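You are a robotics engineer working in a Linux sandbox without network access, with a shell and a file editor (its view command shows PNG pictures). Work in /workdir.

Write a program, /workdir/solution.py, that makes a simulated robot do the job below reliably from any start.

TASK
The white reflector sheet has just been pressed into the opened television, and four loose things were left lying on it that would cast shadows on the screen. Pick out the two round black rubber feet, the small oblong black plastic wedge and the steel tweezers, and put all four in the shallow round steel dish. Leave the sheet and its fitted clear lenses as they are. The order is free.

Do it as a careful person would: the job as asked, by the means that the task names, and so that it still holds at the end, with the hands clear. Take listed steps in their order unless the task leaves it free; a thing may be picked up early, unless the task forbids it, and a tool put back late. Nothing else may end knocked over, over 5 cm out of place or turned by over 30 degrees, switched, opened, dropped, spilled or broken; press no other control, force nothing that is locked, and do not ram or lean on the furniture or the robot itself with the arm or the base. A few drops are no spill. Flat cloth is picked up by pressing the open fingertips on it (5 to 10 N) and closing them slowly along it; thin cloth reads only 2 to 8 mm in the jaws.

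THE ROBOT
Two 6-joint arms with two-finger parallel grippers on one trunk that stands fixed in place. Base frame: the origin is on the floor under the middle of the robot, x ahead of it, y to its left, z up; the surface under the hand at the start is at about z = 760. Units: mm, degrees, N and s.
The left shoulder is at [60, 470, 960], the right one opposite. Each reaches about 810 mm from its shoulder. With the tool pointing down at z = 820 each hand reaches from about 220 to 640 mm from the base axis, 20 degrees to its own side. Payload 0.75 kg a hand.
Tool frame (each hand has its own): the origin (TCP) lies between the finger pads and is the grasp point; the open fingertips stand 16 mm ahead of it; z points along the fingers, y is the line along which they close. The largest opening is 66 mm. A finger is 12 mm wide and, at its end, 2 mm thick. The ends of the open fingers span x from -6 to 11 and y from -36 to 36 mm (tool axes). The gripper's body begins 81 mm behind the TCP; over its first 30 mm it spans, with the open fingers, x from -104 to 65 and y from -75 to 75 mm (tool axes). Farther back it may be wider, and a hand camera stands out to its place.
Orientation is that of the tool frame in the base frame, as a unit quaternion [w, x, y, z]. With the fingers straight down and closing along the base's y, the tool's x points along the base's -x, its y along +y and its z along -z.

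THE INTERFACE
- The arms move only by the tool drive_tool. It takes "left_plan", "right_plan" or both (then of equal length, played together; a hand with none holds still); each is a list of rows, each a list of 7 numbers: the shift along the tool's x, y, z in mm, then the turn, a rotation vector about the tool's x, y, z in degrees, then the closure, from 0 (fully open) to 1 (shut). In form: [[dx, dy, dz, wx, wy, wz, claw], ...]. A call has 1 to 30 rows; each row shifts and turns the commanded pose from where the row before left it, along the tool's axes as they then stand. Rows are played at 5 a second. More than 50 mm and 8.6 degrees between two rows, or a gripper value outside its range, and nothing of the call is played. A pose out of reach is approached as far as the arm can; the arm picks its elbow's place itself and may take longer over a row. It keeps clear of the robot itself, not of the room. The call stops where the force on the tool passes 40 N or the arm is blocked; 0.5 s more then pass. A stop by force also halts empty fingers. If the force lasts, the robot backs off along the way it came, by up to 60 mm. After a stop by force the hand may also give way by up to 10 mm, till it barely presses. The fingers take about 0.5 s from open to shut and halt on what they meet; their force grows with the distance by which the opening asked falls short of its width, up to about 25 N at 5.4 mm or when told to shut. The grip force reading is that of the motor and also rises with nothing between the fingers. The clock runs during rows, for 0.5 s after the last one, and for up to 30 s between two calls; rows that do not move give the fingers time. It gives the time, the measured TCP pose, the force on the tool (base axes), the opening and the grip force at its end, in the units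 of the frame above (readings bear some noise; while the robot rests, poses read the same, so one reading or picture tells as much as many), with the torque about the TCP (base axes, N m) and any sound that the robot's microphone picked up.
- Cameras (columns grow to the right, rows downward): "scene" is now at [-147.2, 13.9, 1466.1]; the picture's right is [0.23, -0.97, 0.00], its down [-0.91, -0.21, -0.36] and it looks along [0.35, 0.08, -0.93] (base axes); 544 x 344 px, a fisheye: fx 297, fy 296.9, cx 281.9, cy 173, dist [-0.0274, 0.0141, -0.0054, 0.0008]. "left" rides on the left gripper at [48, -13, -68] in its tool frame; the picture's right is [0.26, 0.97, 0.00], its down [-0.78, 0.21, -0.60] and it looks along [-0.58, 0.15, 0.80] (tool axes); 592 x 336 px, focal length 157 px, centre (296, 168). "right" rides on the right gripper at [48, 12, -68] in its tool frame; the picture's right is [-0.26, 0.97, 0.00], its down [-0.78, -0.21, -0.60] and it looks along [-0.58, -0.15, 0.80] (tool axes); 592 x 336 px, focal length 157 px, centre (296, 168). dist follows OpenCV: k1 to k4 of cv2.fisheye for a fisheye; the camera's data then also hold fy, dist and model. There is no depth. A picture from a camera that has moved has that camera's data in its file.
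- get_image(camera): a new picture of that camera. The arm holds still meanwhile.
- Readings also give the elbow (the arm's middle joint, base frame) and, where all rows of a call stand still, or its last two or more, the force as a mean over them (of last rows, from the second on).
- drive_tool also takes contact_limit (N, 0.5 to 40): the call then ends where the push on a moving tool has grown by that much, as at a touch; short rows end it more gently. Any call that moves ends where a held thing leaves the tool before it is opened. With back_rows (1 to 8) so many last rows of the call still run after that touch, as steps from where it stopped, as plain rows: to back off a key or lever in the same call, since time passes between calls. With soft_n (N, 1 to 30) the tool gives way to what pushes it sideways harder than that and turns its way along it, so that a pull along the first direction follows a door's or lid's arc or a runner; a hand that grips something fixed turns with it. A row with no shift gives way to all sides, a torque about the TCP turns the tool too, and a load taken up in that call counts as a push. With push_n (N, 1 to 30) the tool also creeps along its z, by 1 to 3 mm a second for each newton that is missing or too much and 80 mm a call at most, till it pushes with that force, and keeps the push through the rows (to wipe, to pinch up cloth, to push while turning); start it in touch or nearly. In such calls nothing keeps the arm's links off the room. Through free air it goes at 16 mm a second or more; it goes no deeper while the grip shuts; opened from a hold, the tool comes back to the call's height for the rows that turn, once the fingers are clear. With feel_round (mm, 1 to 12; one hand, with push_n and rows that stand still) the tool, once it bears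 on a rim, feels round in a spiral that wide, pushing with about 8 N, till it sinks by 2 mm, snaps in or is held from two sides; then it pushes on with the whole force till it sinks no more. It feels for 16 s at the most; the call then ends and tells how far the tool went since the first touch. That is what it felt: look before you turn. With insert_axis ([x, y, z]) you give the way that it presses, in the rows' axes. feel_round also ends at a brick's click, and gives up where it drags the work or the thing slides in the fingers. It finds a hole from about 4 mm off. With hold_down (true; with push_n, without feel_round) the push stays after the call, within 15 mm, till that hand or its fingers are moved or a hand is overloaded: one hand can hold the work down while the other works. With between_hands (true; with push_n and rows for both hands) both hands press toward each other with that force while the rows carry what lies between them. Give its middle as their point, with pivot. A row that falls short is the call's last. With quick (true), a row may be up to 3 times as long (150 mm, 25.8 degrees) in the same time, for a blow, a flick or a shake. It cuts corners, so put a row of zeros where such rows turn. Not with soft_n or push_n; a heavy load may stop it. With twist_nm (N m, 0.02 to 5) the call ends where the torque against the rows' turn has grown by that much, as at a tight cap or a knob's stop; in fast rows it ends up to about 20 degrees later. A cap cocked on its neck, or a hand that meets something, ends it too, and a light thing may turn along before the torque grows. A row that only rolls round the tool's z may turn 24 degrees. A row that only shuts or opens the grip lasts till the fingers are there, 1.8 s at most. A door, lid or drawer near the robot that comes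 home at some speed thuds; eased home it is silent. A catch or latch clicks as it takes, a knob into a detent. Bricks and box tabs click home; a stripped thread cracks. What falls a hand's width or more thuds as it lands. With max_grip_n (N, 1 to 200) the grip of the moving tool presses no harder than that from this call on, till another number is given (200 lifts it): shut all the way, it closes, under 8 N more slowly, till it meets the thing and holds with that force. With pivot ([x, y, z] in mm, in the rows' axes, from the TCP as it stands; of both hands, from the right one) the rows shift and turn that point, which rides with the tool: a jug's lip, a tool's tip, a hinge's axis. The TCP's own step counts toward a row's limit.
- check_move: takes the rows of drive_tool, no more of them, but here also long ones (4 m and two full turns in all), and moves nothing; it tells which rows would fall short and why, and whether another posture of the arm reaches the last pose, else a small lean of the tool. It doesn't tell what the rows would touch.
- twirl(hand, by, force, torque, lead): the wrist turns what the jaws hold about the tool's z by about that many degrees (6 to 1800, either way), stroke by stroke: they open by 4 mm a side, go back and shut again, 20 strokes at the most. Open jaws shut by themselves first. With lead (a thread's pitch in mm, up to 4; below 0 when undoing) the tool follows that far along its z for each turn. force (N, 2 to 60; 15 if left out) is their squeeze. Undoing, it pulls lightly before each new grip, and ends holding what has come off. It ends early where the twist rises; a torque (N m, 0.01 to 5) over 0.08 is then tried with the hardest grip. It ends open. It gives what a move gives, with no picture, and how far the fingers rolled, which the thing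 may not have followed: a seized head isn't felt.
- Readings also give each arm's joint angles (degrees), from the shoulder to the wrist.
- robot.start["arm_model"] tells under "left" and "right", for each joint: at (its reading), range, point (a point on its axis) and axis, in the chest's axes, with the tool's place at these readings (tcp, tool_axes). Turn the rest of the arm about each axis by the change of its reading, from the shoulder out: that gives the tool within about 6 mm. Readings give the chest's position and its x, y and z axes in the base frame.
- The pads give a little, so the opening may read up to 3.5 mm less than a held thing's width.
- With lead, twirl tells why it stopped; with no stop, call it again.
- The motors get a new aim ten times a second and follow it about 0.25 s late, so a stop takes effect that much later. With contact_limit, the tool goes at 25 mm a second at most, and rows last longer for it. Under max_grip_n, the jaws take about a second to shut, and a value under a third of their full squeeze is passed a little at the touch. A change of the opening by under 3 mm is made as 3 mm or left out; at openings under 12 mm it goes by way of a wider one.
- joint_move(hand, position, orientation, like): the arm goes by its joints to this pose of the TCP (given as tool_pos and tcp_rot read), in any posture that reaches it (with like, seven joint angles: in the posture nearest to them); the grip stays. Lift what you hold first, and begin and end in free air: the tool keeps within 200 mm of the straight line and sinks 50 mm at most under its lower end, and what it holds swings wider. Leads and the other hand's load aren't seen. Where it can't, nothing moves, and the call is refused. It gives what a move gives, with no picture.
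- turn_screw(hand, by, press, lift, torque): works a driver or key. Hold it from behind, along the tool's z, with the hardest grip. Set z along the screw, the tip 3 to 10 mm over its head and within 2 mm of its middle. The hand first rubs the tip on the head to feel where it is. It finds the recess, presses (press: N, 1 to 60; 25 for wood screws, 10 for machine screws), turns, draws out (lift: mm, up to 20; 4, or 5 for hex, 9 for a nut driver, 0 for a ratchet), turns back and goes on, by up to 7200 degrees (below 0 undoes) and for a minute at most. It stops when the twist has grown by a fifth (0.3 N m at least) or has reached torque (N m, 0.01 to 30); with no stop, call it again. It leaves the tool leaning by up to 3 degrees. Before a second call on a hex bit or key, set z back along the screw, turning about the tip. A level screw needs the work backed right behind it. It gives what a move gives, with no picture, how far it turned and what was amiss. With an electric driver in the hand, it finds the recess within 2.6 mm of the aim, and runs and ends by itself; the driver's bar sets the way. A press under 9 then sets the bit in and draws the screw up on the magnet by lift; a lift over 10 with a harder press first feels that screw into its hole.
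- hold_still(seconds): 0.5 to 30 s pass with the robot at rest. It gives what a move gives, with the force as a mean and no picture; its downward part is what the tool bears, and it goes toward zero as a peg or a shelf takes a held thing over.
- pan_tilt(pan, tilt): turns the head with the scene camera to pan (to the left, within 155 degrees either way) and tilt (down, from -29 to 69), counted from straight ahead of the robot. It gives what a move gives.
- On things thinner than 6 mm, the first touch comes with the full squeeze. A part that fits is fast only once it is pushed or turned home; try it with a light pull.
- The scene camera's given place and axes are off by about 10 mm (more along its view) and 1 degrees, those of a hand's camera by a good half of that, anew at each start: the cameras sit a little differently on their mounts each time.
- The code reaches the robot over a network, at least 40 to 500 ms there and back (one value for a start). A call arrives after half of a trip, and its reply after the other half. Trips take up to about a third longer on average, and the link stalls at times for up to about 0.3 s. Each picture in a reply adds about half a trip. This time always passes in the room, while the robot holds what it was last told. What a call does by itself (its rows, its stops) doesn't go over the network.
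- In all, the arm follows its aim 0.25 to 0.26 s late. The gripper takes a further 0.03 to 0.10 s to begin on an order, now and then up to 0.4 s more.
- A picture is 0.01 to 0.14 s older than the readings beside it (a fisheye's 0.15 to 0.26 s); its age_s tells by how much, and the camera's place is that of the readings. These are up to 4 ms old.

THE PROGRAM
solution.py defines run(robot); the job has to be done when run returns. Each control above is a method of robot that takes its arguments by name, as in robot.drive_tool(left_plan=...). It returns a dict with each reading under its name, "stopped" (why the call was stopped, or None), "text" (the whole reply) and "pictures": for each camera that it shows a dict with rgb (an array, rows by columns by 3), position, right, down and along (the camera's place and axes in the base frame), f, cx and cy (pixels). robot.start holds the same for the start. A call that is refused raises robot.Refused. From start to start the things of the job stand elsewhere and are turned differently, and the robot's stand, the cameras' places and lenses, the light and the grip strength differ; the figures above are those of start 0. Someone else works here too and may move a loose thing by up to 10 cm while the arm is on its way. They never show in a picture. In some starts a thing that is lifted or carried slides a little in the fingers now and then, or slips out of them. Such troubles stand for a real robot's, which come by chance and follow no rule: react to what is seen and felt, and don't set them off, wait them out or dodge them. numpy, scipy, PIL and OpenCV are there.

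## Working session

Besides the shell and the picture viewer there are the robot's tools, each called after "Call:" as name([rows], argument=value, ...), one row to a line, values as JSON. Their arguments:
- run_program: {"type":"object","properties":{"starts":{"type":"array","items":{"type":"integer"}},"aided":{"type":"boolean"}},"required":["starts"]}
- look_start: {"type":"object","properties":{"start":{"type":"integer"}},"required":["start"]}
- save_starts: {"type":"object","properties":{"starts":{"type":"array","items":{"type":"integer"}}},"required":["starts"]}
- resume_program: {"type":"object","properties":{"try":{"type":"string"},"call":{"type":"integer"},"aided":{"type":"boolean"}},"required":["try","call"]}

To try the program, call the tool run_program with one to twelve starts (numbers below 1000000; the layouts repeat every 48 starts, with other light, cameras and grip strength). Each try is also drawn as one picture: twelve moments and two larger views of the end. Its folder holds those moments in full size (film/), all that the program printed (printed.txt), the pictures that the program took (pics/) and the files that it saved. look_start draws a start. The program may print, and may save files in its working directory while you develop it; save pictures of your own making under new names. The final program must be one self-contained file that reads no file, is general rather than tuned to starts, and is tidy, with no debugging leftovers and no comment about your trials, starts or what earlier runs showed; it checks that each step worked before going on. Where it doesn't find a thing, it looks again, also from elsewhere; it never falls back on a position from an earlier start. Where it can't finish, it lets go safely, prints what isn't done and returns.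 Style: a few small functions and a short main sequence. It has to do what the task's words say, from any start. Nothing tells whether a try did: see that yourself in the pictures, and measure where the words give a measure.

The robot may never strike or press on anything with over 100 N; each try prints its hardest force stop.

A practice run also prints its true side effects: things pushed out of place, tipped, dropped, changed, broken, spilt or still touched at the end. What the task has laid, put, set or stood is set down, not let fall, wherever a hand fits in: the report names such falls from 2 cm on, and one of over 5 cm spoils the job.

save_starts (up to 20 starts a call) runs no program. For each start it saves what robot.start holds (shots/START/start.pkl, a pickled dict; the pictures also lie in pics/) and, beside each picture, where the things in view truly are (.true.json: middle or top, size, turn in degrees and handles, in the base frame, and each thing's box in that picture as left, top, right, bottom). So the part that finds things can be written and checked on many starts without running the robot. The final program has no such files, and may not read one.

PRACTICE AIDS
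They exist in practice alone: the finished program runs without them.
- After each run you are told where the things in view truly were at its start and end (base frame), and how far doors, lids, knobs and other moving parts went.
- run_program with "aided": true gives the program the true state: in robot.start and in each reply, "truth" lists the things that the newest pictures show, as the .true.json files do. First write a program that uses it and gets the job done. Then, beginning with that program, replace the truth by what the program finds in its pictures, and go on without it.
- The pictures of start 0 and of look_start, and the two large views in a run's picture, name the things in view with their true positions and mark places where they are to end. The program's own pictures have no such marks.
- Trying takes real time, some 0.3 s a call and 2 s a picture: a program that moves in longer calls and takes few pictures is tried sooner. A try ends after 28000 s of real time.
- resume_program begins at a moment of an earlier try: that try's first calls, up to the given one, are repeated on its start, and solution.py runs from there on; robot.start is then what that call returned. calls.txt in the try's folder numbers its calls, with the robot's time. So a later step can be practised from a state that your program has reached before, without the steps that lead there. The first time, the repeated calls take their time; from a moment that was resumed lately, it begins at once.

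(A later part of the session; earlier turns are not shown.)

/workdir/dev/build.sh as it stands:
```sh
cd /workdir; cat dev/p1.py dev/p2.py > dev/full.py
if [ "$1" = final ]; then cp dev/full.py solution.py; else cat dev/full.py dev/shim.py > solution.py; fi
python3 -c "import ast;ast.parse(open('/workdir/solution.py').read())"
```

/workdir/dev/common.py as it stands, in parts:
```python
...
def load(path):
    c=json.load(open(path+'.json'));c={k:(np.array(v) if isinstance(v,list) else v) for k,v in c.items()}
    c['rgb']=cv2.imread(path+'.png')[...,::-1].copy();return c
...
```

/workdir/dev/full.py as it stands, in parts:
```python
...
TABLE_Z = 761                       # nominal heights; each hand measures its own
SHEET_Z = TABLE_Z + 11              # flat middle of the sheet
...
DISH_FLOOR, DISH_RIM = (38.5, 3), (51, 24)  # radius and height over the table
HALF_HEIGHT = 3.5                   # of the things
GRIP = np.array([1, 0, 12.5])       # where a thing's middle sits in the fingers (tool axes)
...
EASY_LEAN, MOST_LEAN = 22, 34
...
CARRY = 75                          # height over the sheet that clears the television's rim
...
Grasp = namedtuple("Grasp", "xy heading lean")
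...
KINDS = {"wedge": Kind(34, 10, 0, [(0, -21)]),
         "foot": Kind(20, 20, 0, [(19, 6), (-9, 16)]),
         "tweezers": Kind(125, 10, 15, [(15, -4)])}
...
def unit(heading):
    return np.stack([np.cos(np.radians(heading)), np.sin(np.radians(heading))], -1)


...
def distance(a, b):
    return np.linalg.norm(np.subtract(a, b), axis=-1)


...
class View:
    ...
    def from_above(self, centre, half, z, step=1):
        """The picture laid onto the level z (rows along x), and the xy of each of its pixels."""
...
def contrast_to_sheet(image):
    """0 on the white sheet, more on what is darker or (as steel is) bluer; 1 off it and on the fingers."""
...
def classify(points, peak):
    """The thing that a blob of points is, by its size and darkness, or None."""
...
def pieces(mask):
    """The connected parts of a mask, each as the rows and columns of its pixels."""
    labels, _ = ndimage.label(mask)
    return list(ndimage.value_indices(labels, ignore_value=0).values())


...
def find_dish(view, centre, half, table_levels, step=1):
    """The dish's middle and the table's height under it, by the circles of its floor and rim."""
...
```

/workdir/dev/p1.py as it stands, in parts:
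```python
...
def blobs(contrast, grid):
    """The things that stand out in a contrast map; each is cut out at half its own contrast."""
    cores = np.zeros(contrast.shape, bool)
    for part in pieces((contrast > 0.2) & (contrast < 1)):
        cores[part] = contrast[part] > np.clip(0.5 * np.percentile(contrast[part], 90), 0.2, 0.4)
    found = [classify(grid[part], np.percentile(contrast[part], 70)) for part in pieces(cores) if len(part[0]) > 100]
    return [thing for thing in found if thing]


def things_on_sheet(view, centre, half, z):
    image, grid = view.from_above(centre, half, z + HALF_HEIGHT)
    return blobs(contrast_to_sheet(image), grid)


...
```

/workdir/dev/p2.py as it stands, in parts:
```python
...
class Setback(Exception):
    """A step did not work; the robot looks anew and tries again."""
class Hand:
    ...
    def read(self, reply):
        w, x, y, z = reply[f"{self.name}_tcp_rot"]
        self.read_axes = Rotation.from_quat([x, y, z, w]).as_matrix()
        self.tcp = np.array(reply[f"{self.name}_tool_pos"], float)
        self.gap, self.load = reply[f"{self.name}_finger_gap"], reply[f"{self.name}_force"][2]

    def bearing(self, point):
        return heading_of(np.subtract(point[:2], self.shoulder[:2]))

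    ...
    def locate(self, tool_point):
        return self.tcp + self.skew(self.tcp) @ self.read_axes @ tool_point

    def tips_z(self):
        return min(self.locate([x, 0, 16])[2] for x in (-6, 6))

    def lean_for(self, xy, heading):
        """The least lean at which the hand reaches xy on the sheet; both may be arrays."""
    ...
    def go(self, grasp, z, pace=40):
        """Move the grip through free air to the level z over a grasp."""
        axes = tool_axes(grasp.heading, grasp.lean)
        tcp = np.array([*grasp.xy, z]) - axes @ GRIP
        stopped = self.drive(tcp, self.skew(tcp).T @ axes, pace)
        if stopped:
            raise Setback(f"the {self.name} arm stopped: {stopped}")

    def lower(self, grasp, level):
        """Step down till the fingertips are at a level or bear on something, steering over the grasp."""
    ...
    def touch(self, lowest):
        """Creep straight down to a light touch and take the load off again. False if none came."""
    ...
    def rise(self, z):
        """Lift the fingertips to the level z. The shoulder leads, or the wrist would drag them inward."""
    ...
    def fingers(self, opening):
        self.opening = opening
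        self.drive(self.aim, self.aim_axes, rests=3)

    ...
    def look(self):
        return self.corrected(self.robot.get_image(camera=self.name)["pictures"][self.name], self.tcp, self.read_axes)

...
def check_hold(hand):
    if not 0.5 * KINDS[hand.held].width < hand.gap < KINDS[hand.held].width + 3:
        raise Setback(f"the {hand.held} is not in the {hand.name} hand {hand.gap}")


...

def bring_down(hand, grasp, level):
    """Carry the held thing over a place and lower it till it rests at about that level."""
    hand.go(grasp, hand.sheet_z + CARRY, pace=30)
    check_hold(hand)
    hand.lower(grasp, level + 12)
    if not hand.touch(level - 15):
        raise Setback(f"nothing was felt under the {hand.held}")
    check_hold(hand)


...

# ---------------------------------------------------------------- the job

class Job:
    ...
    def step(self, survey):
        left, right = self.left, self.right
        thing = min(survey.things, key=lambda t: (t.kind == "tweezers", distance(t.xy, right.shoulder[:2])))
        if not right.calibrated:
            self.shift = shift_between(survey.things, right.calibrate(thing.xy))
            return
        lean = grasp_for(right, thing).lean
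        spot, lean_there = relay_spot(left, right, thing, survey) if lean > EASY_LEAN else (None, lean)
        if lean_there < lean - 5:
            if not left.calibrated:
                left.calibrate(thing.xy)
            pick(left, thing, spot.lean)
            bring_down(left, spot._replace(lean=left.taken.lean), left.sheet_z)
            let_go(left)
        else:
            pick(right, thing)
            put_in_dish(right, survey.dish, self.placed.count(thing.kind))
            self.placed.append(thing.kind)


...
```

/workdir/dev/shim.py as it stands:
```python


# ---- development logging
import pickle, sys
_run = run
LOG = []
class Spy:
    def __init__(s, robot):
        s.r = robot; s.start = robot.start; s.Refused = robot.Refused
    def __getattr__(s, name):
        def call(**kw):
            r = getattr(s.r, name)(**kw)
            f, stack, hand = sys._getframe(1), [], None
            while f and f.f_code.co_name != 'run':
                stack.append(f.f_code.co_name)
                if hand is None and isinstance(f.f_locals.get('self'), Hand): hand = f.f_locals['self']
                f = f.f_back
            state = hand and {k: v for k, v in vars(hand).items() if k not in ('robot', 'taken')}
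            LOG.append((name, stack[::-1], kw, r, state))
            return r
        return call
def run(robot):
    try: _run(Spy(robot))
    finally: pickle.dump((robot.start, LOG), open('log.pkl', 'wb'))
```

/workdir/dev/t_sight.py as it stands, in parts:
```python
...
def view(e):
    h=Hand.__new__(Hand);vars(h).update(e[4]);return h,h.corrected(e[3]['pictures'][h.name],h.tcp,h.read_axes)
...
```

Call:
run_program(starts=[0,1,2,14], aided=true)

```text
start 0: the program crashed; ended at 198 s after 202 calls; force stops 0; side effects: tweezers was dropped, not set down; steel tweezers was let fall 6 cm into its place; picture: runs/017_start0/film.png
truly, at the start (base frame, mm): black plastic wedge middle [441.0, 0.0, 777.0], turned -83.0 degrees; steel screw dish middle [464.0, -274.0, 774.0], turned 51.0 degrees; rubber foot middle [449.0, 49.0, 776.0], turned -91.0 degrees; rubber foot middle [450.0, 90.0, 775.0], turned -89.0 degrees; steel tweezers middle [439.0, 142.0, 773.0], turned -4.0 degrees; sprung leg of the steel tweezers middle [438.0, 142.0, 776.0], turned to 3.4 degrees (shut 0.0, open 4.0); white reflector sheet middle [451.0, 249.0, 782.0], its own corners [[251.0, 598.0, 809.0], [251.0, -98.0, 809.0], [652.0, -98.0, 808.0], [652.0, 598.0, 808.0]], 100% lying open; opened television middle [450.0, 248.0, 788.0], turned -90.0 degrees; red probe of the LED tester middle [600.0, -223.0, 766.0], turned -98.0 degrees; black probe of the LED tester middle [630.0, -223.0, 766.0], turned -98.0 degrees; heart pattern blanket middle [635.0, 143.0, 761.0], its own corners [[260.0, 633.0, 761.0], [260.0, -315.0, 761.0], [1010.0, -315.0, 761.0], [1010.0, 482.0, 761.0]], 100% lying open
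truly, at the end (base frame, mm): black plastic wedge middle [442.0, -1.0, 776.0], turned -83.0 degrees; steel screw dish middle [464.0, -274.0, 774.0], turned 51.0 degrees; rubber foot middle [450.0, 48.0, 776.0], turned -90.0 degrees; rubber foot middle [451.0, 88.0, 775.0], turned -90.0 degrees; steel tweezers middle [451.0, 160.0, 773.0], turned 3.0 degrees; sprung leg of the steel tweezers middle [450.0, 160.0, 776.0], turned to 3.4 degrees (shut 0.0, open 4.0); white reflector sheet middle [452.0, 247.0, 782.0], its own corners [[251.0, 595.0, 808.0], [252.0, -100.0, 808.0], [653.0, -100.0, 809.0], [652.0, 596.0, 809.0]], 100% lying open; opened television middle [450.0, 248.0, 788.0], turned -90.0 degrees; heart pattern blanket middle [635.0, 143.0, 761.0], its own corners [[260.0, 633.0, 761.0], [260.0, -315.0, 761.0], [1010.0, -315.0, 761.0], [1010.0, 482.0, 761.0]], 100% lying open; black stand foot of the television middle [714.0, 379.0, 768.0], turned -164.0 degrees; red probe of the LED tester middle [600.0, -223.0, 766.0], turned -98.0 degrees; black probe of the LED tester middle [630.0, -223.0, 766.0], turned -98.0 degrees
truly, parts that move: sprung leg of the steel tweezers turns from 0 (shut) to 4 (open) degrees: 3.4 at the start, 3.2 to 3.4 on the way, 3.4 at the end
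after None gap 9.0 tips 22.1 [(795.0, 1), (783.0, None)]
after (6, 0, np.float64(6.0), [(779.0, 1), (783.0, None)]) gap 9.0 tips 24.9 [(798.0, 1), (782.0, None)]
after (12, 0, np.float64(12.2), [(785.0, 1), (782.0, None)]) gap 9.0 tips 23.9 [(797.0, 2), (782.0, None)]
after (12, -4, np.float64(11.9), [(783.0, 4), (782.0, None)]) gap 9.0 tips 23.5 [(797.0, 1), (783.0, None)]
after (20, -4, np.float64(20.8), [(790.0, 4), (783.0, None)]) gap 9.0 tips 25.4 [(798.0, 2), (782.0, None)]
after (40, -4, np.float64(40.5), [(811.0, 3), (782.0, None)]) gap 9.0 tips 22.1 [(795.0, 2), (782.0, None)]
Traceback (most recent call last):
  File "solution.py", line 651, in run
    try: _run(Spy(robot))
         ~~~~^^^^^^^^^^^^
  File "solution.py", line 619, in run
    grasp = straddle(left, thing, grasp)
  File "solution.py", line 459, in straddle
    thing, grasp = follow(hand, thing, grasp)
                   ~~~~~~^^^^^^^^^^^^^^^^^^^^
  File "solution.py", line 450, in follow
    thing, _ = sight(hand, thing, 15)
               ~~~~~^^^^^^^^^^^^^^^^^
  File "solution.py", line 438, in sight
    raise Setback(f"the {thing.kind} is not where it was")
<run_path>.Setback: the tweezers is not where it was

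start 1: the program ran to its end; ended at 380 s after 339 calls; force stops 0; side effects: tweezers is still touched; tweezers leg is still touched; tweezers was dropped, not set down; steel tweezers was let fall 7 cm into its place; picture: runs/017_start1/film.png
truly, at the start (base frame, mm): black plastic wedge middle [441.0, -50.0, 776.0], turned -82.0 degrees; steel screw dish middle [431.0, -352.0, 774.0], turned -123.0 degrees; rubber foot middle [450.0, -1.0, 776.0], turned -90.0 degrees; rubber foot middle [450.0, 40.0, 775.0], turned -89.0 degrees; steel tweezers middle [439.0, 92.0, 773.0], turned -4.0 degrees; sprung leg of the steel tweezers middle [438.0, 92.0, 776.0], turned to 3.4 degrees (shut 0.0, open 4.0); white reflector sheet middle [451.0, 199.0, 782.0], its own corners [[251.0, 548.0, 809.0], [251.0, -148.0, 809.0], [652.0, -148.0, 808.0], [652.0, 548.0, 808.0]], 100% lying open; opened television middle [450.0, 198.0, 788.0], turned -90.0 degrees; red probe of the LED tester middle [600.0, -273.0, 766.0], turned -98.0 degrees; heart pattern blanket middle [635.0, 93.0, 761.0], its own corners [[260.0, 583.0, 761.0], [260.0, -365.0, 761.0], [1010.0, -365.0, 761.0], [1010.0, 432.0, 761.0]], 100% lying open; black probe of the LED tester middle [630.0, -273.0, 766.0], turned -98.0 degrees
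truly, at the end (base frame, mm): black plastic wedge middle [443.0, -51.0, 777.0], turned -82.0 degrees; steel screw dish middle [431.0, -352.0, 774.0], turned -123.0 degrees; rubber foot middle [451.0, 0.0, 776.0], turned -93.0 degrees; rubber foot middle [451.0, 42.0, 775.0], turned -89.0 degrees; steel tweezers middle [466.0, 89.0, 798.0], turned -6.0 degrees; sprung leg of the steel tweezers middle [466.0, 89.0, 801.0], turned to 3.3 degrees (shut 0.0, open 4.0); white reflector sheet middle [452.0, 198.0, 783.0], its own corners [[252.0, 547.0, 808.0], [252.0, -149.0, 808.0], [653.0, -148.0, 809.0], [653.0, 547.0, 809.0]], 100% lying open; opened television middle [450.0, 199.0, 788.0], turned -90.0 degrees; heart pattern blanket middle [635.0, 93.0, 761.0], its own corners [[260.0, 583.0, 761.0], [260.0, -365.0, 761.0], [1010.0, -365.0, 761.0], [1010.0, 432.0, 761.0]], 100% lying open; black stand foot of the television middle [714.0, 329.0, 768.0], turned -164.0 degrees; red probe of the LED tester middle [600.0, -273.0, 766.0], turned -98.0 degrees; black probe of the LED tester middle [630.0, -273.0, 766.0], turned -98.0 degrees
truly, parts that move: sprung leg of the steel tweezers turns from 0 (shut) to 4 (open) degrees: 3.4 at the start, 2.3 to 3.6 on the way, 3.3 at the end
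after None gap 8.8 tips 23.3 [(797.0, 1), (783.0, None)]
after (6, 0, np.float64(2.6), [(775.0, 1), (783.0, None)]) gap 8.8 tips 23.4 [(797.0, 1), (782.0, None)]
after (12, 0, np.float64(10.4), [(784.0, 0), (782.0, None)]) gap 9.0 tips 24.6 [(799.0, 1), (782.0, None)]
after (12, -4, np.float64(12.6), [(783.0, 5), (782.0, None)]) gap 8.8 tips 23.7 [(797.0, 2), (783.0, None)]
after (20, -4, np.float64(20.2), [(792.0, 4), (783.0, None)]) gap 8.8 tips 22.5 [(796.0, 1), (782.0, None)]
after (40, -4, np.float64(36.1), [(806.0, 5), (782.0, None)]) gap 8.8 tips 27.0 [(801.0, 1), (782.0, None)]
after (75, 0, np.float64(75.4), [(848.0, 1), (782.0, None)]) gap 8.8 tips 24.8 [(799.0, 1), (782.0, None)]
after (75, -10, np.float64(72.2), [(842.0, 10), (782.0, None)]) gap 8.8 tips 23.6 [(797.0, 1), (782.0, None)]
after ('touch', 4, np.float64(-0.5), [(773.0, 1), (782.0, None)]) gap 8.8 tips 24.6 [(798.0, 1), (782.0, None)]
after ('touch', 0, np.float64(0.4), [(773.0, 1), (782.0, None)]) gap 8.8 tips 22.7 [(796.0, 2), (782.0, None)]
after ('touch', -4, np.float64(0.1), [(773.0, 1), (782.0, None)]) gap 8.8 tips 23.8 [(798.0, 1), (783.0, None)]

start 2: the program ran to its end; ended at 357 s after 341 calls; force stops 0; side effects: tweezers is still touched; tweezers leg is still touched; tweezers was dropped, not set down; steel tweezers was let fall 6 cm into its place; picture: runs/017_start2/film.png
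truly, at the start (base frame, mm): black plastic wedge middle [442.0, -50.0, 777.0], turned -82.0 degrees; steel screw dish middle [366.0, -301.0, 774.0], turned -99.0 degrees; rubber foot middle [450.0, 0.0, 776.0], turned -90.0 degrees; rubber foot middle [450.0, 40.0, 775.0], turned -88.0 degrees; steel tweezers middle [439.0, 92.0, 773.0], turned -4.0 degrees; red probe of the LED tester middle [600.0, -272.0, 766.0], turned -98.0 degrees; black probe of the LED tester middle [630.0, -272.0, 766.0], turned -98.0 degrees; sprung leg of the steel tweezers middle [438.0, 92.0, 776.0], turned to 3.4 degrees (shut 0.0, open 4.0); white reflector sheet middle [451.0, 199.0, 782.0], its own corners [[251.0, 548.0, 809.0], [251.0, -148.0, 809.0], [652.0, -148.0, 808.0], [652.0, 548.0, 808.0]], 100% lying open; opened television middle [450.0, 198.0, 788.0], turned -90.0 degrees
truly, at the end (base frame, mm): black plastic wedge middle [443.0, -50.0, 777.0], turned -82.0 degrees; steel screw dish middle [366.0, -301.0, 774.0], turned -99.0 degrees; rubber foot middle [452.0, 0.0, 776.0], turned -94.0 degrees; rubber foot middle [451.0, 42.0, 775.0], turned -89.0 degrees; steel tweezers middle [470.0, 92.0, 795.0], turned -3.0 degrees; sprung leg of the steel tweezers middle [469.0, 92.0, 799.0], turned to 3.4 degrees (shut 0.0, open 4.0); white reflector sheet middle [453.0, 199.0, 783.0], its own corners [[252.0, 548.0, 808.0], [253.0, -148.0, 808.0], [653.0, -147.0, 810.0], [653.0, 548.0, 809.0]], 100% lying open; opened television middle [450.0, 198.0, 788.0], turned -90.0 degrees; heart pattern blanket middle [635.0, 93.0, 761.0], its own corners [[260.0, 583.0, 761.0], [260.0, -365.0, 761.0], [1010.0, -365.0, 761.0], [1010.0, 432.0, 761.0]], 100% lying open; black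 stand foot of the television middle [714.0, 329.0, 768.0], turned -164.0 degrees; red probe of the LED tester middle [600.0, -272.0, 766.0], turned -98.0 degrees; black probe of the LED tester middle [630.0, -272.0, 766.0], turned -98.0 degrees
truly, parts that move: sprung leg of the steel tweezers turns from 0 (shut) to 4 (open) degrees: 3.4 at the start, 2.3 to 3.6 on the way, 3.4 at the end
after None gap 8.7 tips 25.6 [(799.0, 1), (783.0, None)]
after (6, 0, np.float64(5.6), [(778.0, 1), (783.0, None)]) gap 8.7 tips 22.9 [(796.0, 1), (782.0, None)]
after (12, 0, np.float64(11.1), [(784.0, 1), (782.0, None)]) gap 8.7 tips 22.3 [(796.0, 2), (782.0, None)]
after (12, -4, np.float64(10.1), [(782.0, 4), (782.0, None)]) gap 8.7 tips 23.1 [(796.0, 1), (782.0, None)]
after (20, -4, np.float64(20.4), [(792.0, 4), (782.0, None)]) gap 8.9 tips 27.6 [(801.0, 1), (783.0, None)]
after (40, -4, np.float64(39.7), [(810.0, 4), (783.0, None)]) gap 8.6 tips 25.2 [(799.0, 1), (782.0, None)]
after (75, 0, np.float64(74.5), [(847.0, 0), (782.0, None)]) gap 8.7 tips 22.8 [(796.0, 1), (783.0, None)]
after (75, -10, np.float64(74.1), [(845.0, 10), (783.0, None)]) gap 8.7 tips 24.1 [(797.0, 1), (782.0, None)]
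after ('touch', 4, np.float64(0.1), [(773.0, 1), (782.0, None)]) gap 8.7 tips 25.0 [(798.0, 2), (782.0, None)]
after ('touch', 0, np.float64(-0.1), [(773.0, 1), (782.0, None)]) gap 8.7 tips 23.1 [(796.0, 1), (782.0, None)]
after ('touch', -4, np.float64(-0.2), [(773.0, 1), (782.0, None)]) gap 8.7 tips 22.0 [(795.0, 2), (783.0, None)]

start 14: the program crashed; ended at 168 s after 174 calls; force stops 0; side effects: steel tweezers was let fall 4 cm into its place; picture: runs/017_start14/film.png
truly, at the start (base frame, mm): black plastic wedge middle [491.0, 50.0, 777.0], turned -84.0 degrees; steel screw dish middle [479.0, -139.0, 774.0], turned -96.0 degrees; rubber foot middle [500.0, 140.0, 775.0], turned -89.0 degrees; steel tweezers middle [489.0, 192.0, 773.0], turned -4.0 degrees; sprung leg of the steel tweezers middle [488.0, 192.0, 776.0], turned to 3.4 degrees (shut 0.0, open 4.0); white reflector sheet middle [501.0, 299.0, 782.0], its own corners [[301.0, 648.0, 809.0], [301.0, -48.0, 809.0], [702.0, -48.0, 808.0], [702.0, 648.0, 808.0]], 100% lying open; opened television middle [500.0, 298.0, 788.0], turned -90.0 degrees
truly, at the end (base frame, mm): black plastic wedge middle [493.0, 49.0, 776.0], turned -84.0 degrees; steel screw dish middle [479.0, -139.0, 774.0], turned -96.0 degrees; rubber foot middle [501.0, 98.0, 776.0], turned -91.0 degrees; rubber foot middle [501.0, 139.0, 775.0], turned -89.0 degrees; steel tweezers middle [498.0, 203.0, 773.0], turned 2.0 degrees; sprung leg of the steel tweezers middle [497.0, 203.0, 776.0], turned to 3.4 degrees (shut 0.0, open 4.0); white reflector sheet middle [502.0, 298.0, 782.0], its own corners [[302.0, 646.0, 808.0], [302.0, -50.0, 808.0], [703.0, -49.0, 809.0], [702.0, 647.0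, 809.0]], 100% lying open; opened television middle [500.0, 298.0, 788.0], turned -90.0 degrees; heart pattern blanket middle [685.0, 193.0, 761.0], its own corners [[310.0, 683.0, 761.0], [310.0, -265.0, 761.0], [1060.0, -265.0, 761.0], [1060.0, 532.0, 761.0]], 100% lying open; red probe of the LED tester middle [650.0, -172.0, 766.0], turned -98.0 degrees; black probe of the LED tester middle [680.0, -172.0, 766.0], turned -98.0 degrees
truly, parts that move: sprung leg of the steel tweezers turns from 0 (shut) to 4 (open) degrees: 3.4 at the start, 3.3 to 3.6 on the way, 3.4 at the end
after None gap 8.8 tips 24.9 [(798.0, 1), (782.0, None)]
after (6, 0, np.float64(6.3), [(779.0, 0), (782.0, None)]) gap 8.8 tips 23.2 [(796.0, 2), (782.0, None)]
after (12, 0, np.float64(12.8), [(786.0, 1), (782.0, None)]) gap 8.8 tips 24.5 [(798.0, 2), (782.0, None)]
after (12, -4, np.float64(10.3), [(782.0, 4), (782.0, None)]) gap 8.6 tips 23.6 [(796.0, 2), (782.0, None)]
after (20, -4, np.float64(17.0), [(788.0, 4), (782.0, None)]) gap 8.5 tips 24.6 [(797.0, 2), (782.0, None)]
Traceback (most recent call last):
  File "solution.py", line 651, in run
    try: _run(Spy(robot))
         ~~~~^^^^^^^^^^^^
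  File "solution.py", line 619, in run
    grasp = straddle(left, thing, grasp)
  File "solution.py", line 459, in straddle
    thing, grasp = follow(hand, thing, grasp)
                   ~~~~~~^^^^^^^^^^^^^^^^^^^^
  File "solution.py", line 450, in follow
    thing, _ = sight(hand, thing, 15)
               ~~~~~^^^^^^^^^^^^^^^^^
  File "solution.py", line 438, in sight
    raise Setback(f"the {thing.kind} is not where it was")
<run_path>.Setback: the tweezers is not where it was
```

```bash
cd /workdir; python3 dev/lg.py 017_start0 160 202 | cut -c1-200; python3 dev/lg.py 017_start14 165 174 | cut -c1-200; cat dev/v_sight.py
```

```text
160 160 l lower [434.  161.1 836.8] lag [ 0.8 -2.7 10.5] r [-0.6 -0.7  0.1] F [ 2.1 -1.2  5.4] g 9.0  
161 160 l lower [432.7 161.2 831.8] lag [-0.3 -2.5  8.7] r [-0.5 -0.2  0.2] F [-5.4  3.5  3.4] g 9.0  
162 PIC left truth None W[442,-1,776] D[464,-274,774] F[450,48,776] F[451,88,775] T[445,157,811]
163 162 l fingers [432.7 161.8 830.2] lag [-0.3 -1.9  7.1] r [-0.3 -0.1  0.1] F [-10.2   7.5   2. ] g 19.9  
164 163 l rise [434.5 160.4 839.3] lag [ -4.2   1.5 -13.5] r [1.2 1.8 0. ] F [ 1.3 -0.3 -8.1] g 19.9  
165 164 l rise [434.3 160.1 866.9] lag [ -4.4   1.2 -13. ] r [ 1.   1.9 -0.2] F [-0.1 -1.4 -9.1] g 19.9  
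166 165 l go [427.5 154.6 883.6] lag [-2.2 -0.   6.3] r [-0.2 -0.4 -0.1] F [-15.1   9.2  -0.9] g 65.7  
167 PIC left sight/look 774.8 W[442,-1,776] D[464,-274,774] F[450,48,776] F[451,88,775] T[444,157,773]
168 167 l go [427.3 159.2 838.9] lag [-2.2  1.5 -8.4] r [ 0.7  1.5 -0.3] F [ 15.3 -11.8  -4.7] g 65.7  
169 168 l straddle/lower [432.4 155.7 835.6] lag [ 1.  -0.8  5.9] r [-0.3  0.1  0.3] F [ 6.6 -3.3  2.6] g 31.6  
170 169 l straddle/lower [431.8 156.4 825.7] lag [ 2.8 -1.8 11.6] r [-0.6 -0.2  0.3] F [-1.3  2.4  4.7] g 31.6  
171 170 l straddle/lower [430.3 157.4 815.7] lag [ 3.3 -2.  11.2] r [-0.8 -0.6  0.4] F [ 2.5 -1.4  6.5] g 31.6  
172 171 l straddle/lower [429.2 158.4 810.4] lag [ 3.  -1.4  9.5] r [-0.7 -0.5  0.1] F [-0.2  0.7  6.5] g 31.6  
173 PIC left straddle/follow/sight/look 774.8 W[442,-1,776] D[464,-274,774] F[450,48,776] F[451,88,775] T[444,157,773]
174 172 l straddle/lower [429.9 161.2 805.7] lag [ 2.3 -3.2  9.5] r [-0.6 -0.4 -0.4] F [ 0.6 -1.8  5. ] g 31.6  
175 172 l straddle/lower [429.9 164.1 801.7] lag [ 1.5 -2.7  8.5] r [-0.7 -0.4 -0.1] F [-6.   4.9  3.6] g 31.6  
176 174 l straddle/touch [429.  164.6 793.2] lag [ 0.6 -2.2 10. ] r [-0.2  0.1 -0. ] F [-6.6  4.5  4.7] g 31.6  
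177 176 l straddle/touch [430.2 164.1 791.3] lag [ 1.8 -2.7 10. ] r [-0.4 -0.2  0. ] F [-3.6  3.9 11.7] g 32.2  
178 178 l straddle/touch [430.1 164.3 791.5] lag [ 1.7 -2.5 10. ] r [-0.3 -0.1  0. ] F [-4.   3.3  8.3] g 32.1  
179 179 l straddle/touch [430.  164.4 791.5] lag [ 1.6 -2.4  7. ] r [-0.3 -0.1  0. ] F [-4.5  3.2  6.2] g 31.9  
180 PIC left straddle/follow/sight/look 774.7 W[442,-1,776] D[464,-274,774] F[450,47,776] F[451,88,775] T[445,157,773]
181 181 l fingers [431.5 165.9 791.7] lag [ 3.1 -0.9  7.2] r [-0.3 -0.2  0.1] F [-4.3  3.9  3. ] g 9.0  
182 182 l rise [433.6 164.  803.8] lag [ -2.4   3.5 -10.2] r [0.9 1.4 0.1] F [ 14.5 -10.9  -6.1] g 9.0  
183 183 l rise [432.3 164.9 813.7] lag [ -3.7   4.4 -13. ] r [1.1 1.5 0.1] F [-0.7  0.9 -9.4] g 9.0  
184 PIC left truth None W[442,-1,776] D[464,-274,774] F[450,48,776] F[451,88,775] T[446,158,795]
185 184 l rise [434.3 163.2 867.6] lag [ -1.7   2.7 -12. ] r [0.9 1.6 0.1] F [ 3.3 -1.6 -9.8] g 9.0  
186 186 l go [432.6 165.7 874. ] lag [-2.3  1.3 -3.2] r [0.5 0.6 0. ] F [-5.9  3.8 -4.7] g 9.0  
187 186 l lower [435.8 163.2 875.9] lag [-1.1 -0.1  3.2] r [0.  0.3 0. ] F [-0.7 -0.6  1.2] g 9.0  
188 187 l lower [437.6 161.8 875.7] lag [ 1.5 -2.5  8.6] r [-0.5 -0.3 -0.1] F [ 4.6 -4.2  4.2] g 9.0  
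189 188 l lower [435.7 163.9 870.6] lag [ 1.8 -2.7  9. ] r [-0.8 -0.5 -0.1] F [ 3.2 -3.1  5.2] g 9.0  
190 189 l lower [434.8 164.4 868.6] lag [ 1.6 -2.7 10. ] r [-0.7 -0.5 -0. ] F [-3.1  2.   2.2] g 9.0  
191 190 l lower [434.4 164.8 865.4] lag [ 1.2 -2.4  9.8] r [-0.6 -0.3 -0. ] F [-1.9 -0.1  5.1] g 9.0  
192 PIC left truth None W[442,-1,776] D[464,-274,774] F[450,48,776] F[451,88,775] T[451,160,847]
193 192 l fingers [434.5 165.3 864.8] lag [ 1.3 -1.9  9.2] r [-0.5 -0.3 -0.1] F [-3.   3.5  3.5] g 19.9  
194 193 l go [430.3 157.1 884.9] lag [-1.4 -0.7  7.7] r [-0.4 -0.4  0.3] F [-15.7  10.4  -1.6] g 65.9  
195 PIC left sight/look 774.7 W[442,-1,776] D[464,-274,774] F[450,48,776] F[451,88,775] T[451,160,773]
196 194 l go [437.7 159.5 845.3] lag [ 0.8 -0.1 -1.9] r [0.1 0.8 0. ] F [11.6 -7.7 -1.2] g 65.9  
197 196 l straddle/lower [440.1 158.  837.3] lag [ 3.7 -1.7 11.6] r [-0.9 -0.4 -0. ] F [ 2.3 -1.7  6. ] g 31.9  
198 196 l straddle/lower [437.5 159.4 821.4] lag [ 3.8 -1.8 12.3] r [-0.7 -0.4  0.2] F [ 2.8 -1.2  6. ] g 31.9  
199 197 l straddle/lower [437.1 159.9 813.5] lag [ 3.9 -1.5 11.6] r [-0.7 -0.6  0.3] F [ 1.6 -2.4  5.3] g 31.9  
200 198 l straddle/lower [435.4 160.3 808.1] lag [ 2.4 -1.   9.2] r [-0.5 -0.3  0.2] F [-8.4  6.5  2.9] g 31.9  
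201 PIC left straddle/follow/sight/look 774.7 W[442,-1,776] D[464,-274,774] F[450,48,776] F[451,88,775] T[451,160,773]
165 161 l go [482.9 195.4 885.5] lag [-0.4 -0.8  7.1] r [-0.  -0.3 -0.2] F [-15.3   7.8  -1.5] g 65.7  
166 PIC left sight/look 775.9 W[493,49,776] D[479,-139,774] F[501,98,776] F[501,139,775] T[498,203,773]
167 163 l go [482.5 203.8 839.7] lag [-0.5  1.8 -8.7] r [0.5 1.6 0.1] F [16.2 -9.8 -4.7] g 65.7  
168 164 l straddle/lower [485.9 200.6 835.7] lag [2.1 0.  4.8] r [-0.   0.2  0.3] F [ 5.8 -3.4  2.5] g 31.7  
169 165 l straddle/lower [485.  201.4 827.6] lag [ 3.6 -0.4 11.6] r [-0.4 -0.6  0.1] F [ 2.7 -1.8  5.3] g 31.7  
170 166 l straddle/lower [483.7 201.7 816.9] lag [ 4.1 -0.7 11. ] r [-0.4 -0.6  0.1] F [ 2.7 -1.4  5.1] g 31.7  
171 166 l straddle/lower [482.1 201.2 812.6] lag [ 3.1 -1.5 10.4] r [-0.6 -0.5  0. ] F [-2.   2.3  3.9] g 31.7  
172 167 l straddle/lower [481.4 201.6 809.8] lag [ 1.7 -1.8 10.6] r [-0.6 -0.2 -0. ] F [-2.8  1.9  4.6] g 31.7  
173 PIC left straddle/follow/sight/look 775.9 W[493,49,776] D[479,-139,774] F[501,98,776] F[501,139,775] T[498,203,773]
import sys;sys.path.insert(0,'dev');from t_sight import *
ims=[]
for a in sys.argv[1:]:
    run,idx=a.split(':');st,L=pickle.load(open(f'runs/{run}/log.pkl','rb'))
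    for i in map(int,idx.split(',')):
        h,v=view(L[i]);g=h.locate(GRIP)[:2];im,grid=v.from_above(g,130,h.sheet_z+HALF_HEIGHT);c=contrast_to_sheet(im)
        o=np.vstack([im[...,::-1],np.dstack([c*255]*3)]).clip(0,255).astype(np.uint8).copy()
        for t in things_on_sheet(v,g,130,h.sheet_z):
            p=(t.xy-grid[0,0])[::-1].astype(int);cv2.putText(o,t.kind[0],tuple(map(int,p)),0,.6,(0,0,255),2)
        cv2.putText(o,str(i),(3,14),0,.5,(0,200,0),2);ims.append(o)
while len(ims)%7: ims.append(0*ims[0])
cv2.imwrite('dev/m.png',np.vstack([np.hstack(ims[i:i+7]) for i in range(0,len(ims),7)]))
```

```bash
cd /workdir; cat dev/t_sight.py | head -30; sh dev/build.sh; python3 dev/v_sight.py 017_start0:167,173,180,195,201 017_start14:166,173; python3 -c "
import cv2;i=cv2.imread('/workdir/dev/m.png');cv2.imwrite('/workdir/dev/m.png',i)"
```

```text
# replay all hand-camera sights of some runs with the present perception
import sys,pickle;sys.path.insert(0,'dev');from full import *
np.set_printoptions(precision=1,suppress=True,linewidth=200)
def view(e):
    h=Hand.__new__(Hand);vars(h).update(e[4]);return h,h.corrected(e[3]['pictures'][h.name],h.tcp,h.read_axes)
if __name__=='__main__':
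  for run in sys.argv[1:]:
    st,L=pickle.load(open(f'runs/{run}/log.pkl','rb'));out=[]
    for i,e in enumerate(L):
        if e[0]=='get_image' and 'pick' in e[1]:
            h,v=view(e);g=h.locate(GRIP)[:2];T=things_on_sheet(v,g,130,h.sheet_z)
            T=sorted(T,key=lambda t:distance(t.xy,g));out.append(f'{i}:'+''.join(t.kind[0] for t in T)+('%.0f'%distance(T[0].xy,g) if T else ''))
    print(run,' '.join(out))
```

View /workdir/dev/m.png

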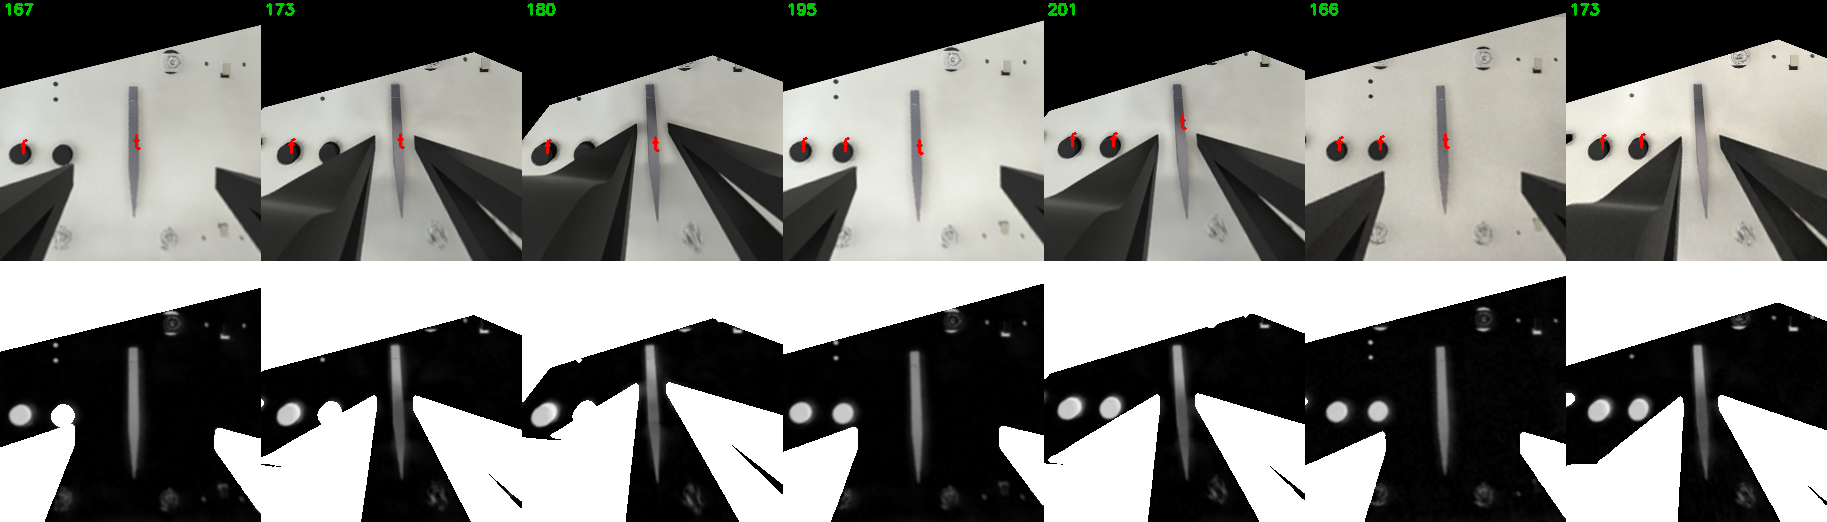

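```bash
cd /workdir; cat > dev/t_thr.py <<'EOF'
import sys,pickle;sys.path.insert(0,'dev');import full;from full import *
from t_sight import view
NAME={'black plastic wedge':'wedge','rubber foot':'foot','steel tweezers':'tweezers'}
data=[]
for run in sys.argv[1:]:
    st,L=pickle.load(open(f'runs/{run}/log.pkl','rb'))
    for i,e in enumerate(L):
        if e[0]=='get_image' and 'sight' in e[1]:
            h,v=view(e);g=h.locate(GRIP)[:2];im,grid=v.from_above(g,130,h.sheet_z+HALF_HEIGHT)
            T=[(NAME[t['name']],np.array(t['centre'][:2])) for t in e[3]['truth'] if t['name'] in NAME]
            if T: data.append((run,i,contrast_to_sheet(im),grid,min(T,key=lambda t:distance(t[1],g)),g))
for lo,k,p in ((.2,.5,90),(.2,.6,50),(.17,.6,50),(.15,.6,50),(.15,.55,50),(.2,.5,50)):
    out={}
    for run,i,c,grid,(kind,xy),g in data:
        cores=np.zeros(c.shape,bool)
        for part in pieces((c>lo)&(c<1)): cores[part]=c[part]>np.clip(k*np.percentile(c[part],p),lo,.4)
        best=None
        for part in pieces(cores):
            if len(part[0])>100:
                t=classify(grid[part],np.percentile(c[part],70))
                if t and t.kind==kind and distance(t.xy,g)<45:
                    P=grid[part]-t.xy;best=(np.ptp(P@unit(t.heading or 0)),np.std(P@unit((t.heading or 0)+90)))
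        out.setdefault(kind,[]).append(best or (0,0))
    print(lo,k,p,{kk:(len(v),int((np.array(v)[:,0]==0).sum()),np.percentile(np.array(v)[:,0],[3,10,50,100]),np.max(np.array(v)[:,1]).round(1)) for kk,v in out.items()})
EOF
python3 dev/t_thr.py 017_start0 017_start1 017_start2 017_start14 005_start0 005_start1 005_start14
```

```text
0.2 0.5 90 {'tweezers': (125, 10, array([  0. , 108.8, 128. , 136.2]), np.float64(3.1)), 'wedge': (12, 0, array([34.7, 35.3, 37.4, 43.7]), np.float64(3.2)), 'foot': (59, 0, array([18., 19., 19., 23.]), np.float64(5.7))}
0.2 0.6 50 {'tweezers': (125, 7, array([  0. , 122.4, 131.3, 139.3]), np.float64(3.6)), 'wedge': (12, 0, array([35.3, 35.5, 37.4, 43.7]), np.float64(3.2)), 'foot': (59, 0, array([18., 19., 19., 23.]), np.float64(5.7))}
0.17 0.6 50 {'tweezers': (125, 6, array([  0. , 122.7, 131.3, 139.3]), np.float64(3.6)), 'wedge': (12, 0, array([35.4, 35.6, 37.5, 43.7]), np.float64(3.4)), 'foot': (59, 0, array([18., 19., 19., 23.]), np.float64(5.7))}
0.15 0.6 50 {'tweezers': (125, 6, array([  0. , 122.8, 131.3, 139.3]), np.float64(3.7)), 'wedge': (12, 0, array([35.4, 35.6, 37.5, 43.8]), np.float64(3.8)), 'foot': (59, 0, array([18., 19., 19., 23.]), np.float64(5.7))}
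0.15 0.55 50 {'tweezers': (125, 5, array([  0. , 123.5, 131.4, 139.3]), np.float64(4.0)), 'wedge': (12, 0, array([35.7, 36.1, 37.7, 43.9]), np.float64(4.0)), 'foot': (59, 0, array([18., 19., 19., 23.]), np.float64(5.7))}
0.2 0.5 50 {'tweezers': (125, 6, array([  0. , 123.3, 131.4, 139.3]), np.float64(4.0)), 'wedge': (12, 0, array([35.7, 36.1, 37.6, 43.9]), np.float64(3.4)), 'foot': (59, 0, array([18., 19., 19., 23.]), np.float64(5.7))}
```

```bash
cd /workdir; sed -i 's/np.clip(0.5 \* np.percentile(contrast\[part\], 90), 0.2, 0.4)/np.clip(0.5 * np.median(contrast[part]), 0.2, 0.4)/' dev/p1.py; sh dev/build.sh; cat > dev/t_miss.py <<'EOF'
import sys,pickle;sys.path.insert(0,'dev');from full import *
from t_sight import view
NAME={'black plastic wedge':'wedge','rubber foot':'foot','steel tweezers':'tweezers'}
for run in sys.argv[1:]:
    st,L=pickle.load(open(f'runs/{run}/log.pkl','rb'));miss=[]
    for i,e in enumerate(L):
        if e[0]=='get_image' and 'sight' in e[1]:
            h,v=view(e);g=h.locate(GRIP)[:2]
            if not [t for t in things_on_sheet(v,g,130,h.sheet_z) if distance(t.xy,g)<45]: miss.append(i)
    if miss: print(run+':'+','.join(map(str,miss)),end=' ')
EOF
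M=$(python3 dev/t_miss.py 017_start0 017_start1 017_start2 017_start14 005_start0 005_start1 005_start14); echo $M; python3 dev/v_sight.py $M
```

```text
005_start14:293,297,301,305,309,313
```

View /workdir/dev/m.png

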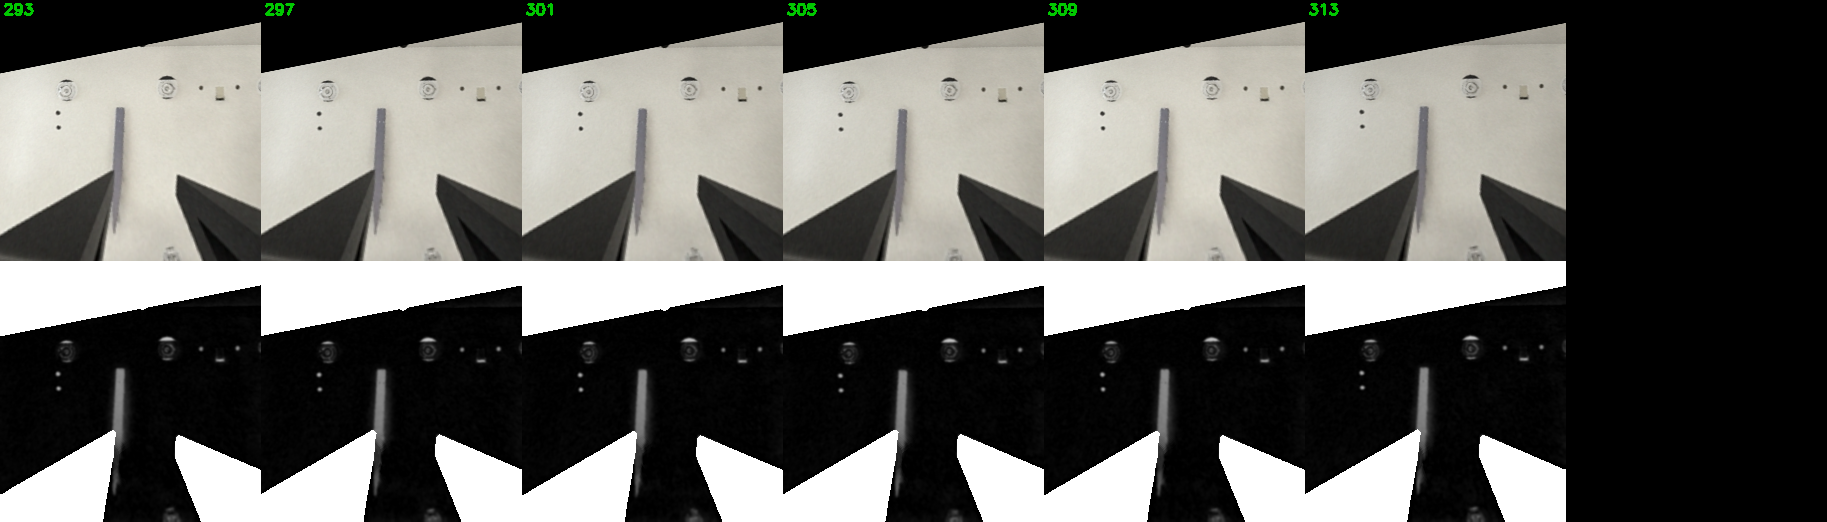

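```bash
cd /workdir; python3 - <<'EOF'
s=open('dev/p2.py').read()
a=s.index('def bring_down');b=s.index('# ---------------------------------------------------------------- the job')
s=s[:a]+'''def set_down(hand, grasp, level):
    """Lower the held thing till it rests at about that level."""
    hand.lower(grasp, level + 12)
    felt = hand.touch(level - 15)
    check_hold(hand)
    if not felt or hand.tips_z() > level + 18:
        raise Setback(f"the {hand.held} did not come to rest where it should")


def let_go(hand):
    hand.fingers(hand.gap + 10)
    hand.held = None
    hand.rise(hand.sheet_z + CARRY)
    hand.look()


def lay_on_sheet(hand, grasp):
    hand.go(grasp, hand.sheet_z + CARRY, pace=30)
    check_hold(hand)
    if hand.held == "tweezers":     # their points would pierce the sheet if pressed on it
        hand.lower(grasp._replace(lean=grasp.lean + 2), hand.sheet_z + 9)
    else:
        set_down(hand, grasp, hand.sheet_z)
    let_go(hand)


def put_back(hand):
    """Empty the hand safely: what it still holds goes back to where it was taken."""
    if hand.held and hand.gap > 2:
        if distance(hand.locate(GRIP), [*hand.taken.xy, hand.sheet_z]) < 20:
            return let_go(hand)
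        hand.rise(hand.sheet_z + CARRY)
        lay_on_sheet(hand, hand.taken)
    hand.held = None


def sight_dish(hand, near, within):
    """The dish's middle and the level of its floor as the hand's camera now shows them, or None."""
    table_z = hand.sheet_z - SHEET_Z + TABLE_Z
    score, middle, z = find_dish(hand.look(), near, within + 55, table_z + np.arange(-9, 10, 3))
    print("dish", round(score, 2), middle, z - table_z)
    return (middle, z + DISH_FLOOR[1]) if score > 0.35 and distance(middle, near) < within else None


def hover_over_dish(hand, near):
    """Carry the held thing to the dish, looking for it from several places if need be."""
    for offset in (0, 70, -70, 0):
        heading = hand.bearing(near)
        xy = near + offset * unit(heading)
        hand.go(Grasp(xy, heading, min(hand.lean_for(xy, heading), MOST_LEAN)), hand.sheet_z + CARRY + 15, pace=30)
        check_hold(hand)
        dish = sight_dish(hand, near, 140)
        if dish:
            return dish
    raise Setback("the dish is not where it was")


def put_in_dish(hand, near, count):
    kind = hand.held
    ahead, left = KINDS[kind].places[min(count, len(KINDS[kind].places) - 1)]
    slope = 16 if kind == "tweezers" else 0
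    for _ in range(3):
        near, floor = hover_over_dish(hand, near)
        heading = hand.bearing(near)
        xy = near + ahead * unit(heading) + left * unit(heading + 90)
        grasp = Grasp(xy, heading, max(hand.taken.lean + slope, hand.lean_for(xy, heading)))
        hand.go(grasp, hand.sheet_z + CARRY, pace=30)
        hand.lower(grasp, floor + 42)
        if sight_dish(hand, near, 10):
            set_down(hand, grasp, floor + 45 * np.sin(np.radians(slope)))
            return let_go(hand)
        hand.rise(hand.sheet_z + CARRY)
    raise Setback(f"the {kind} did not come down in the dish")


'''+s[b:]
s=s.replace('''            bring_down(left, spot._replace(lean=left.taken.lean), left.sheet_z)
            let_go(left)
''','''            lay_on_sheet(left, spot._replace(lean=left.taken.lean))
''')
open('dev/p2.py','w').write(s)
EOF
sh dev/build.sh
```

```text
(no output)
```

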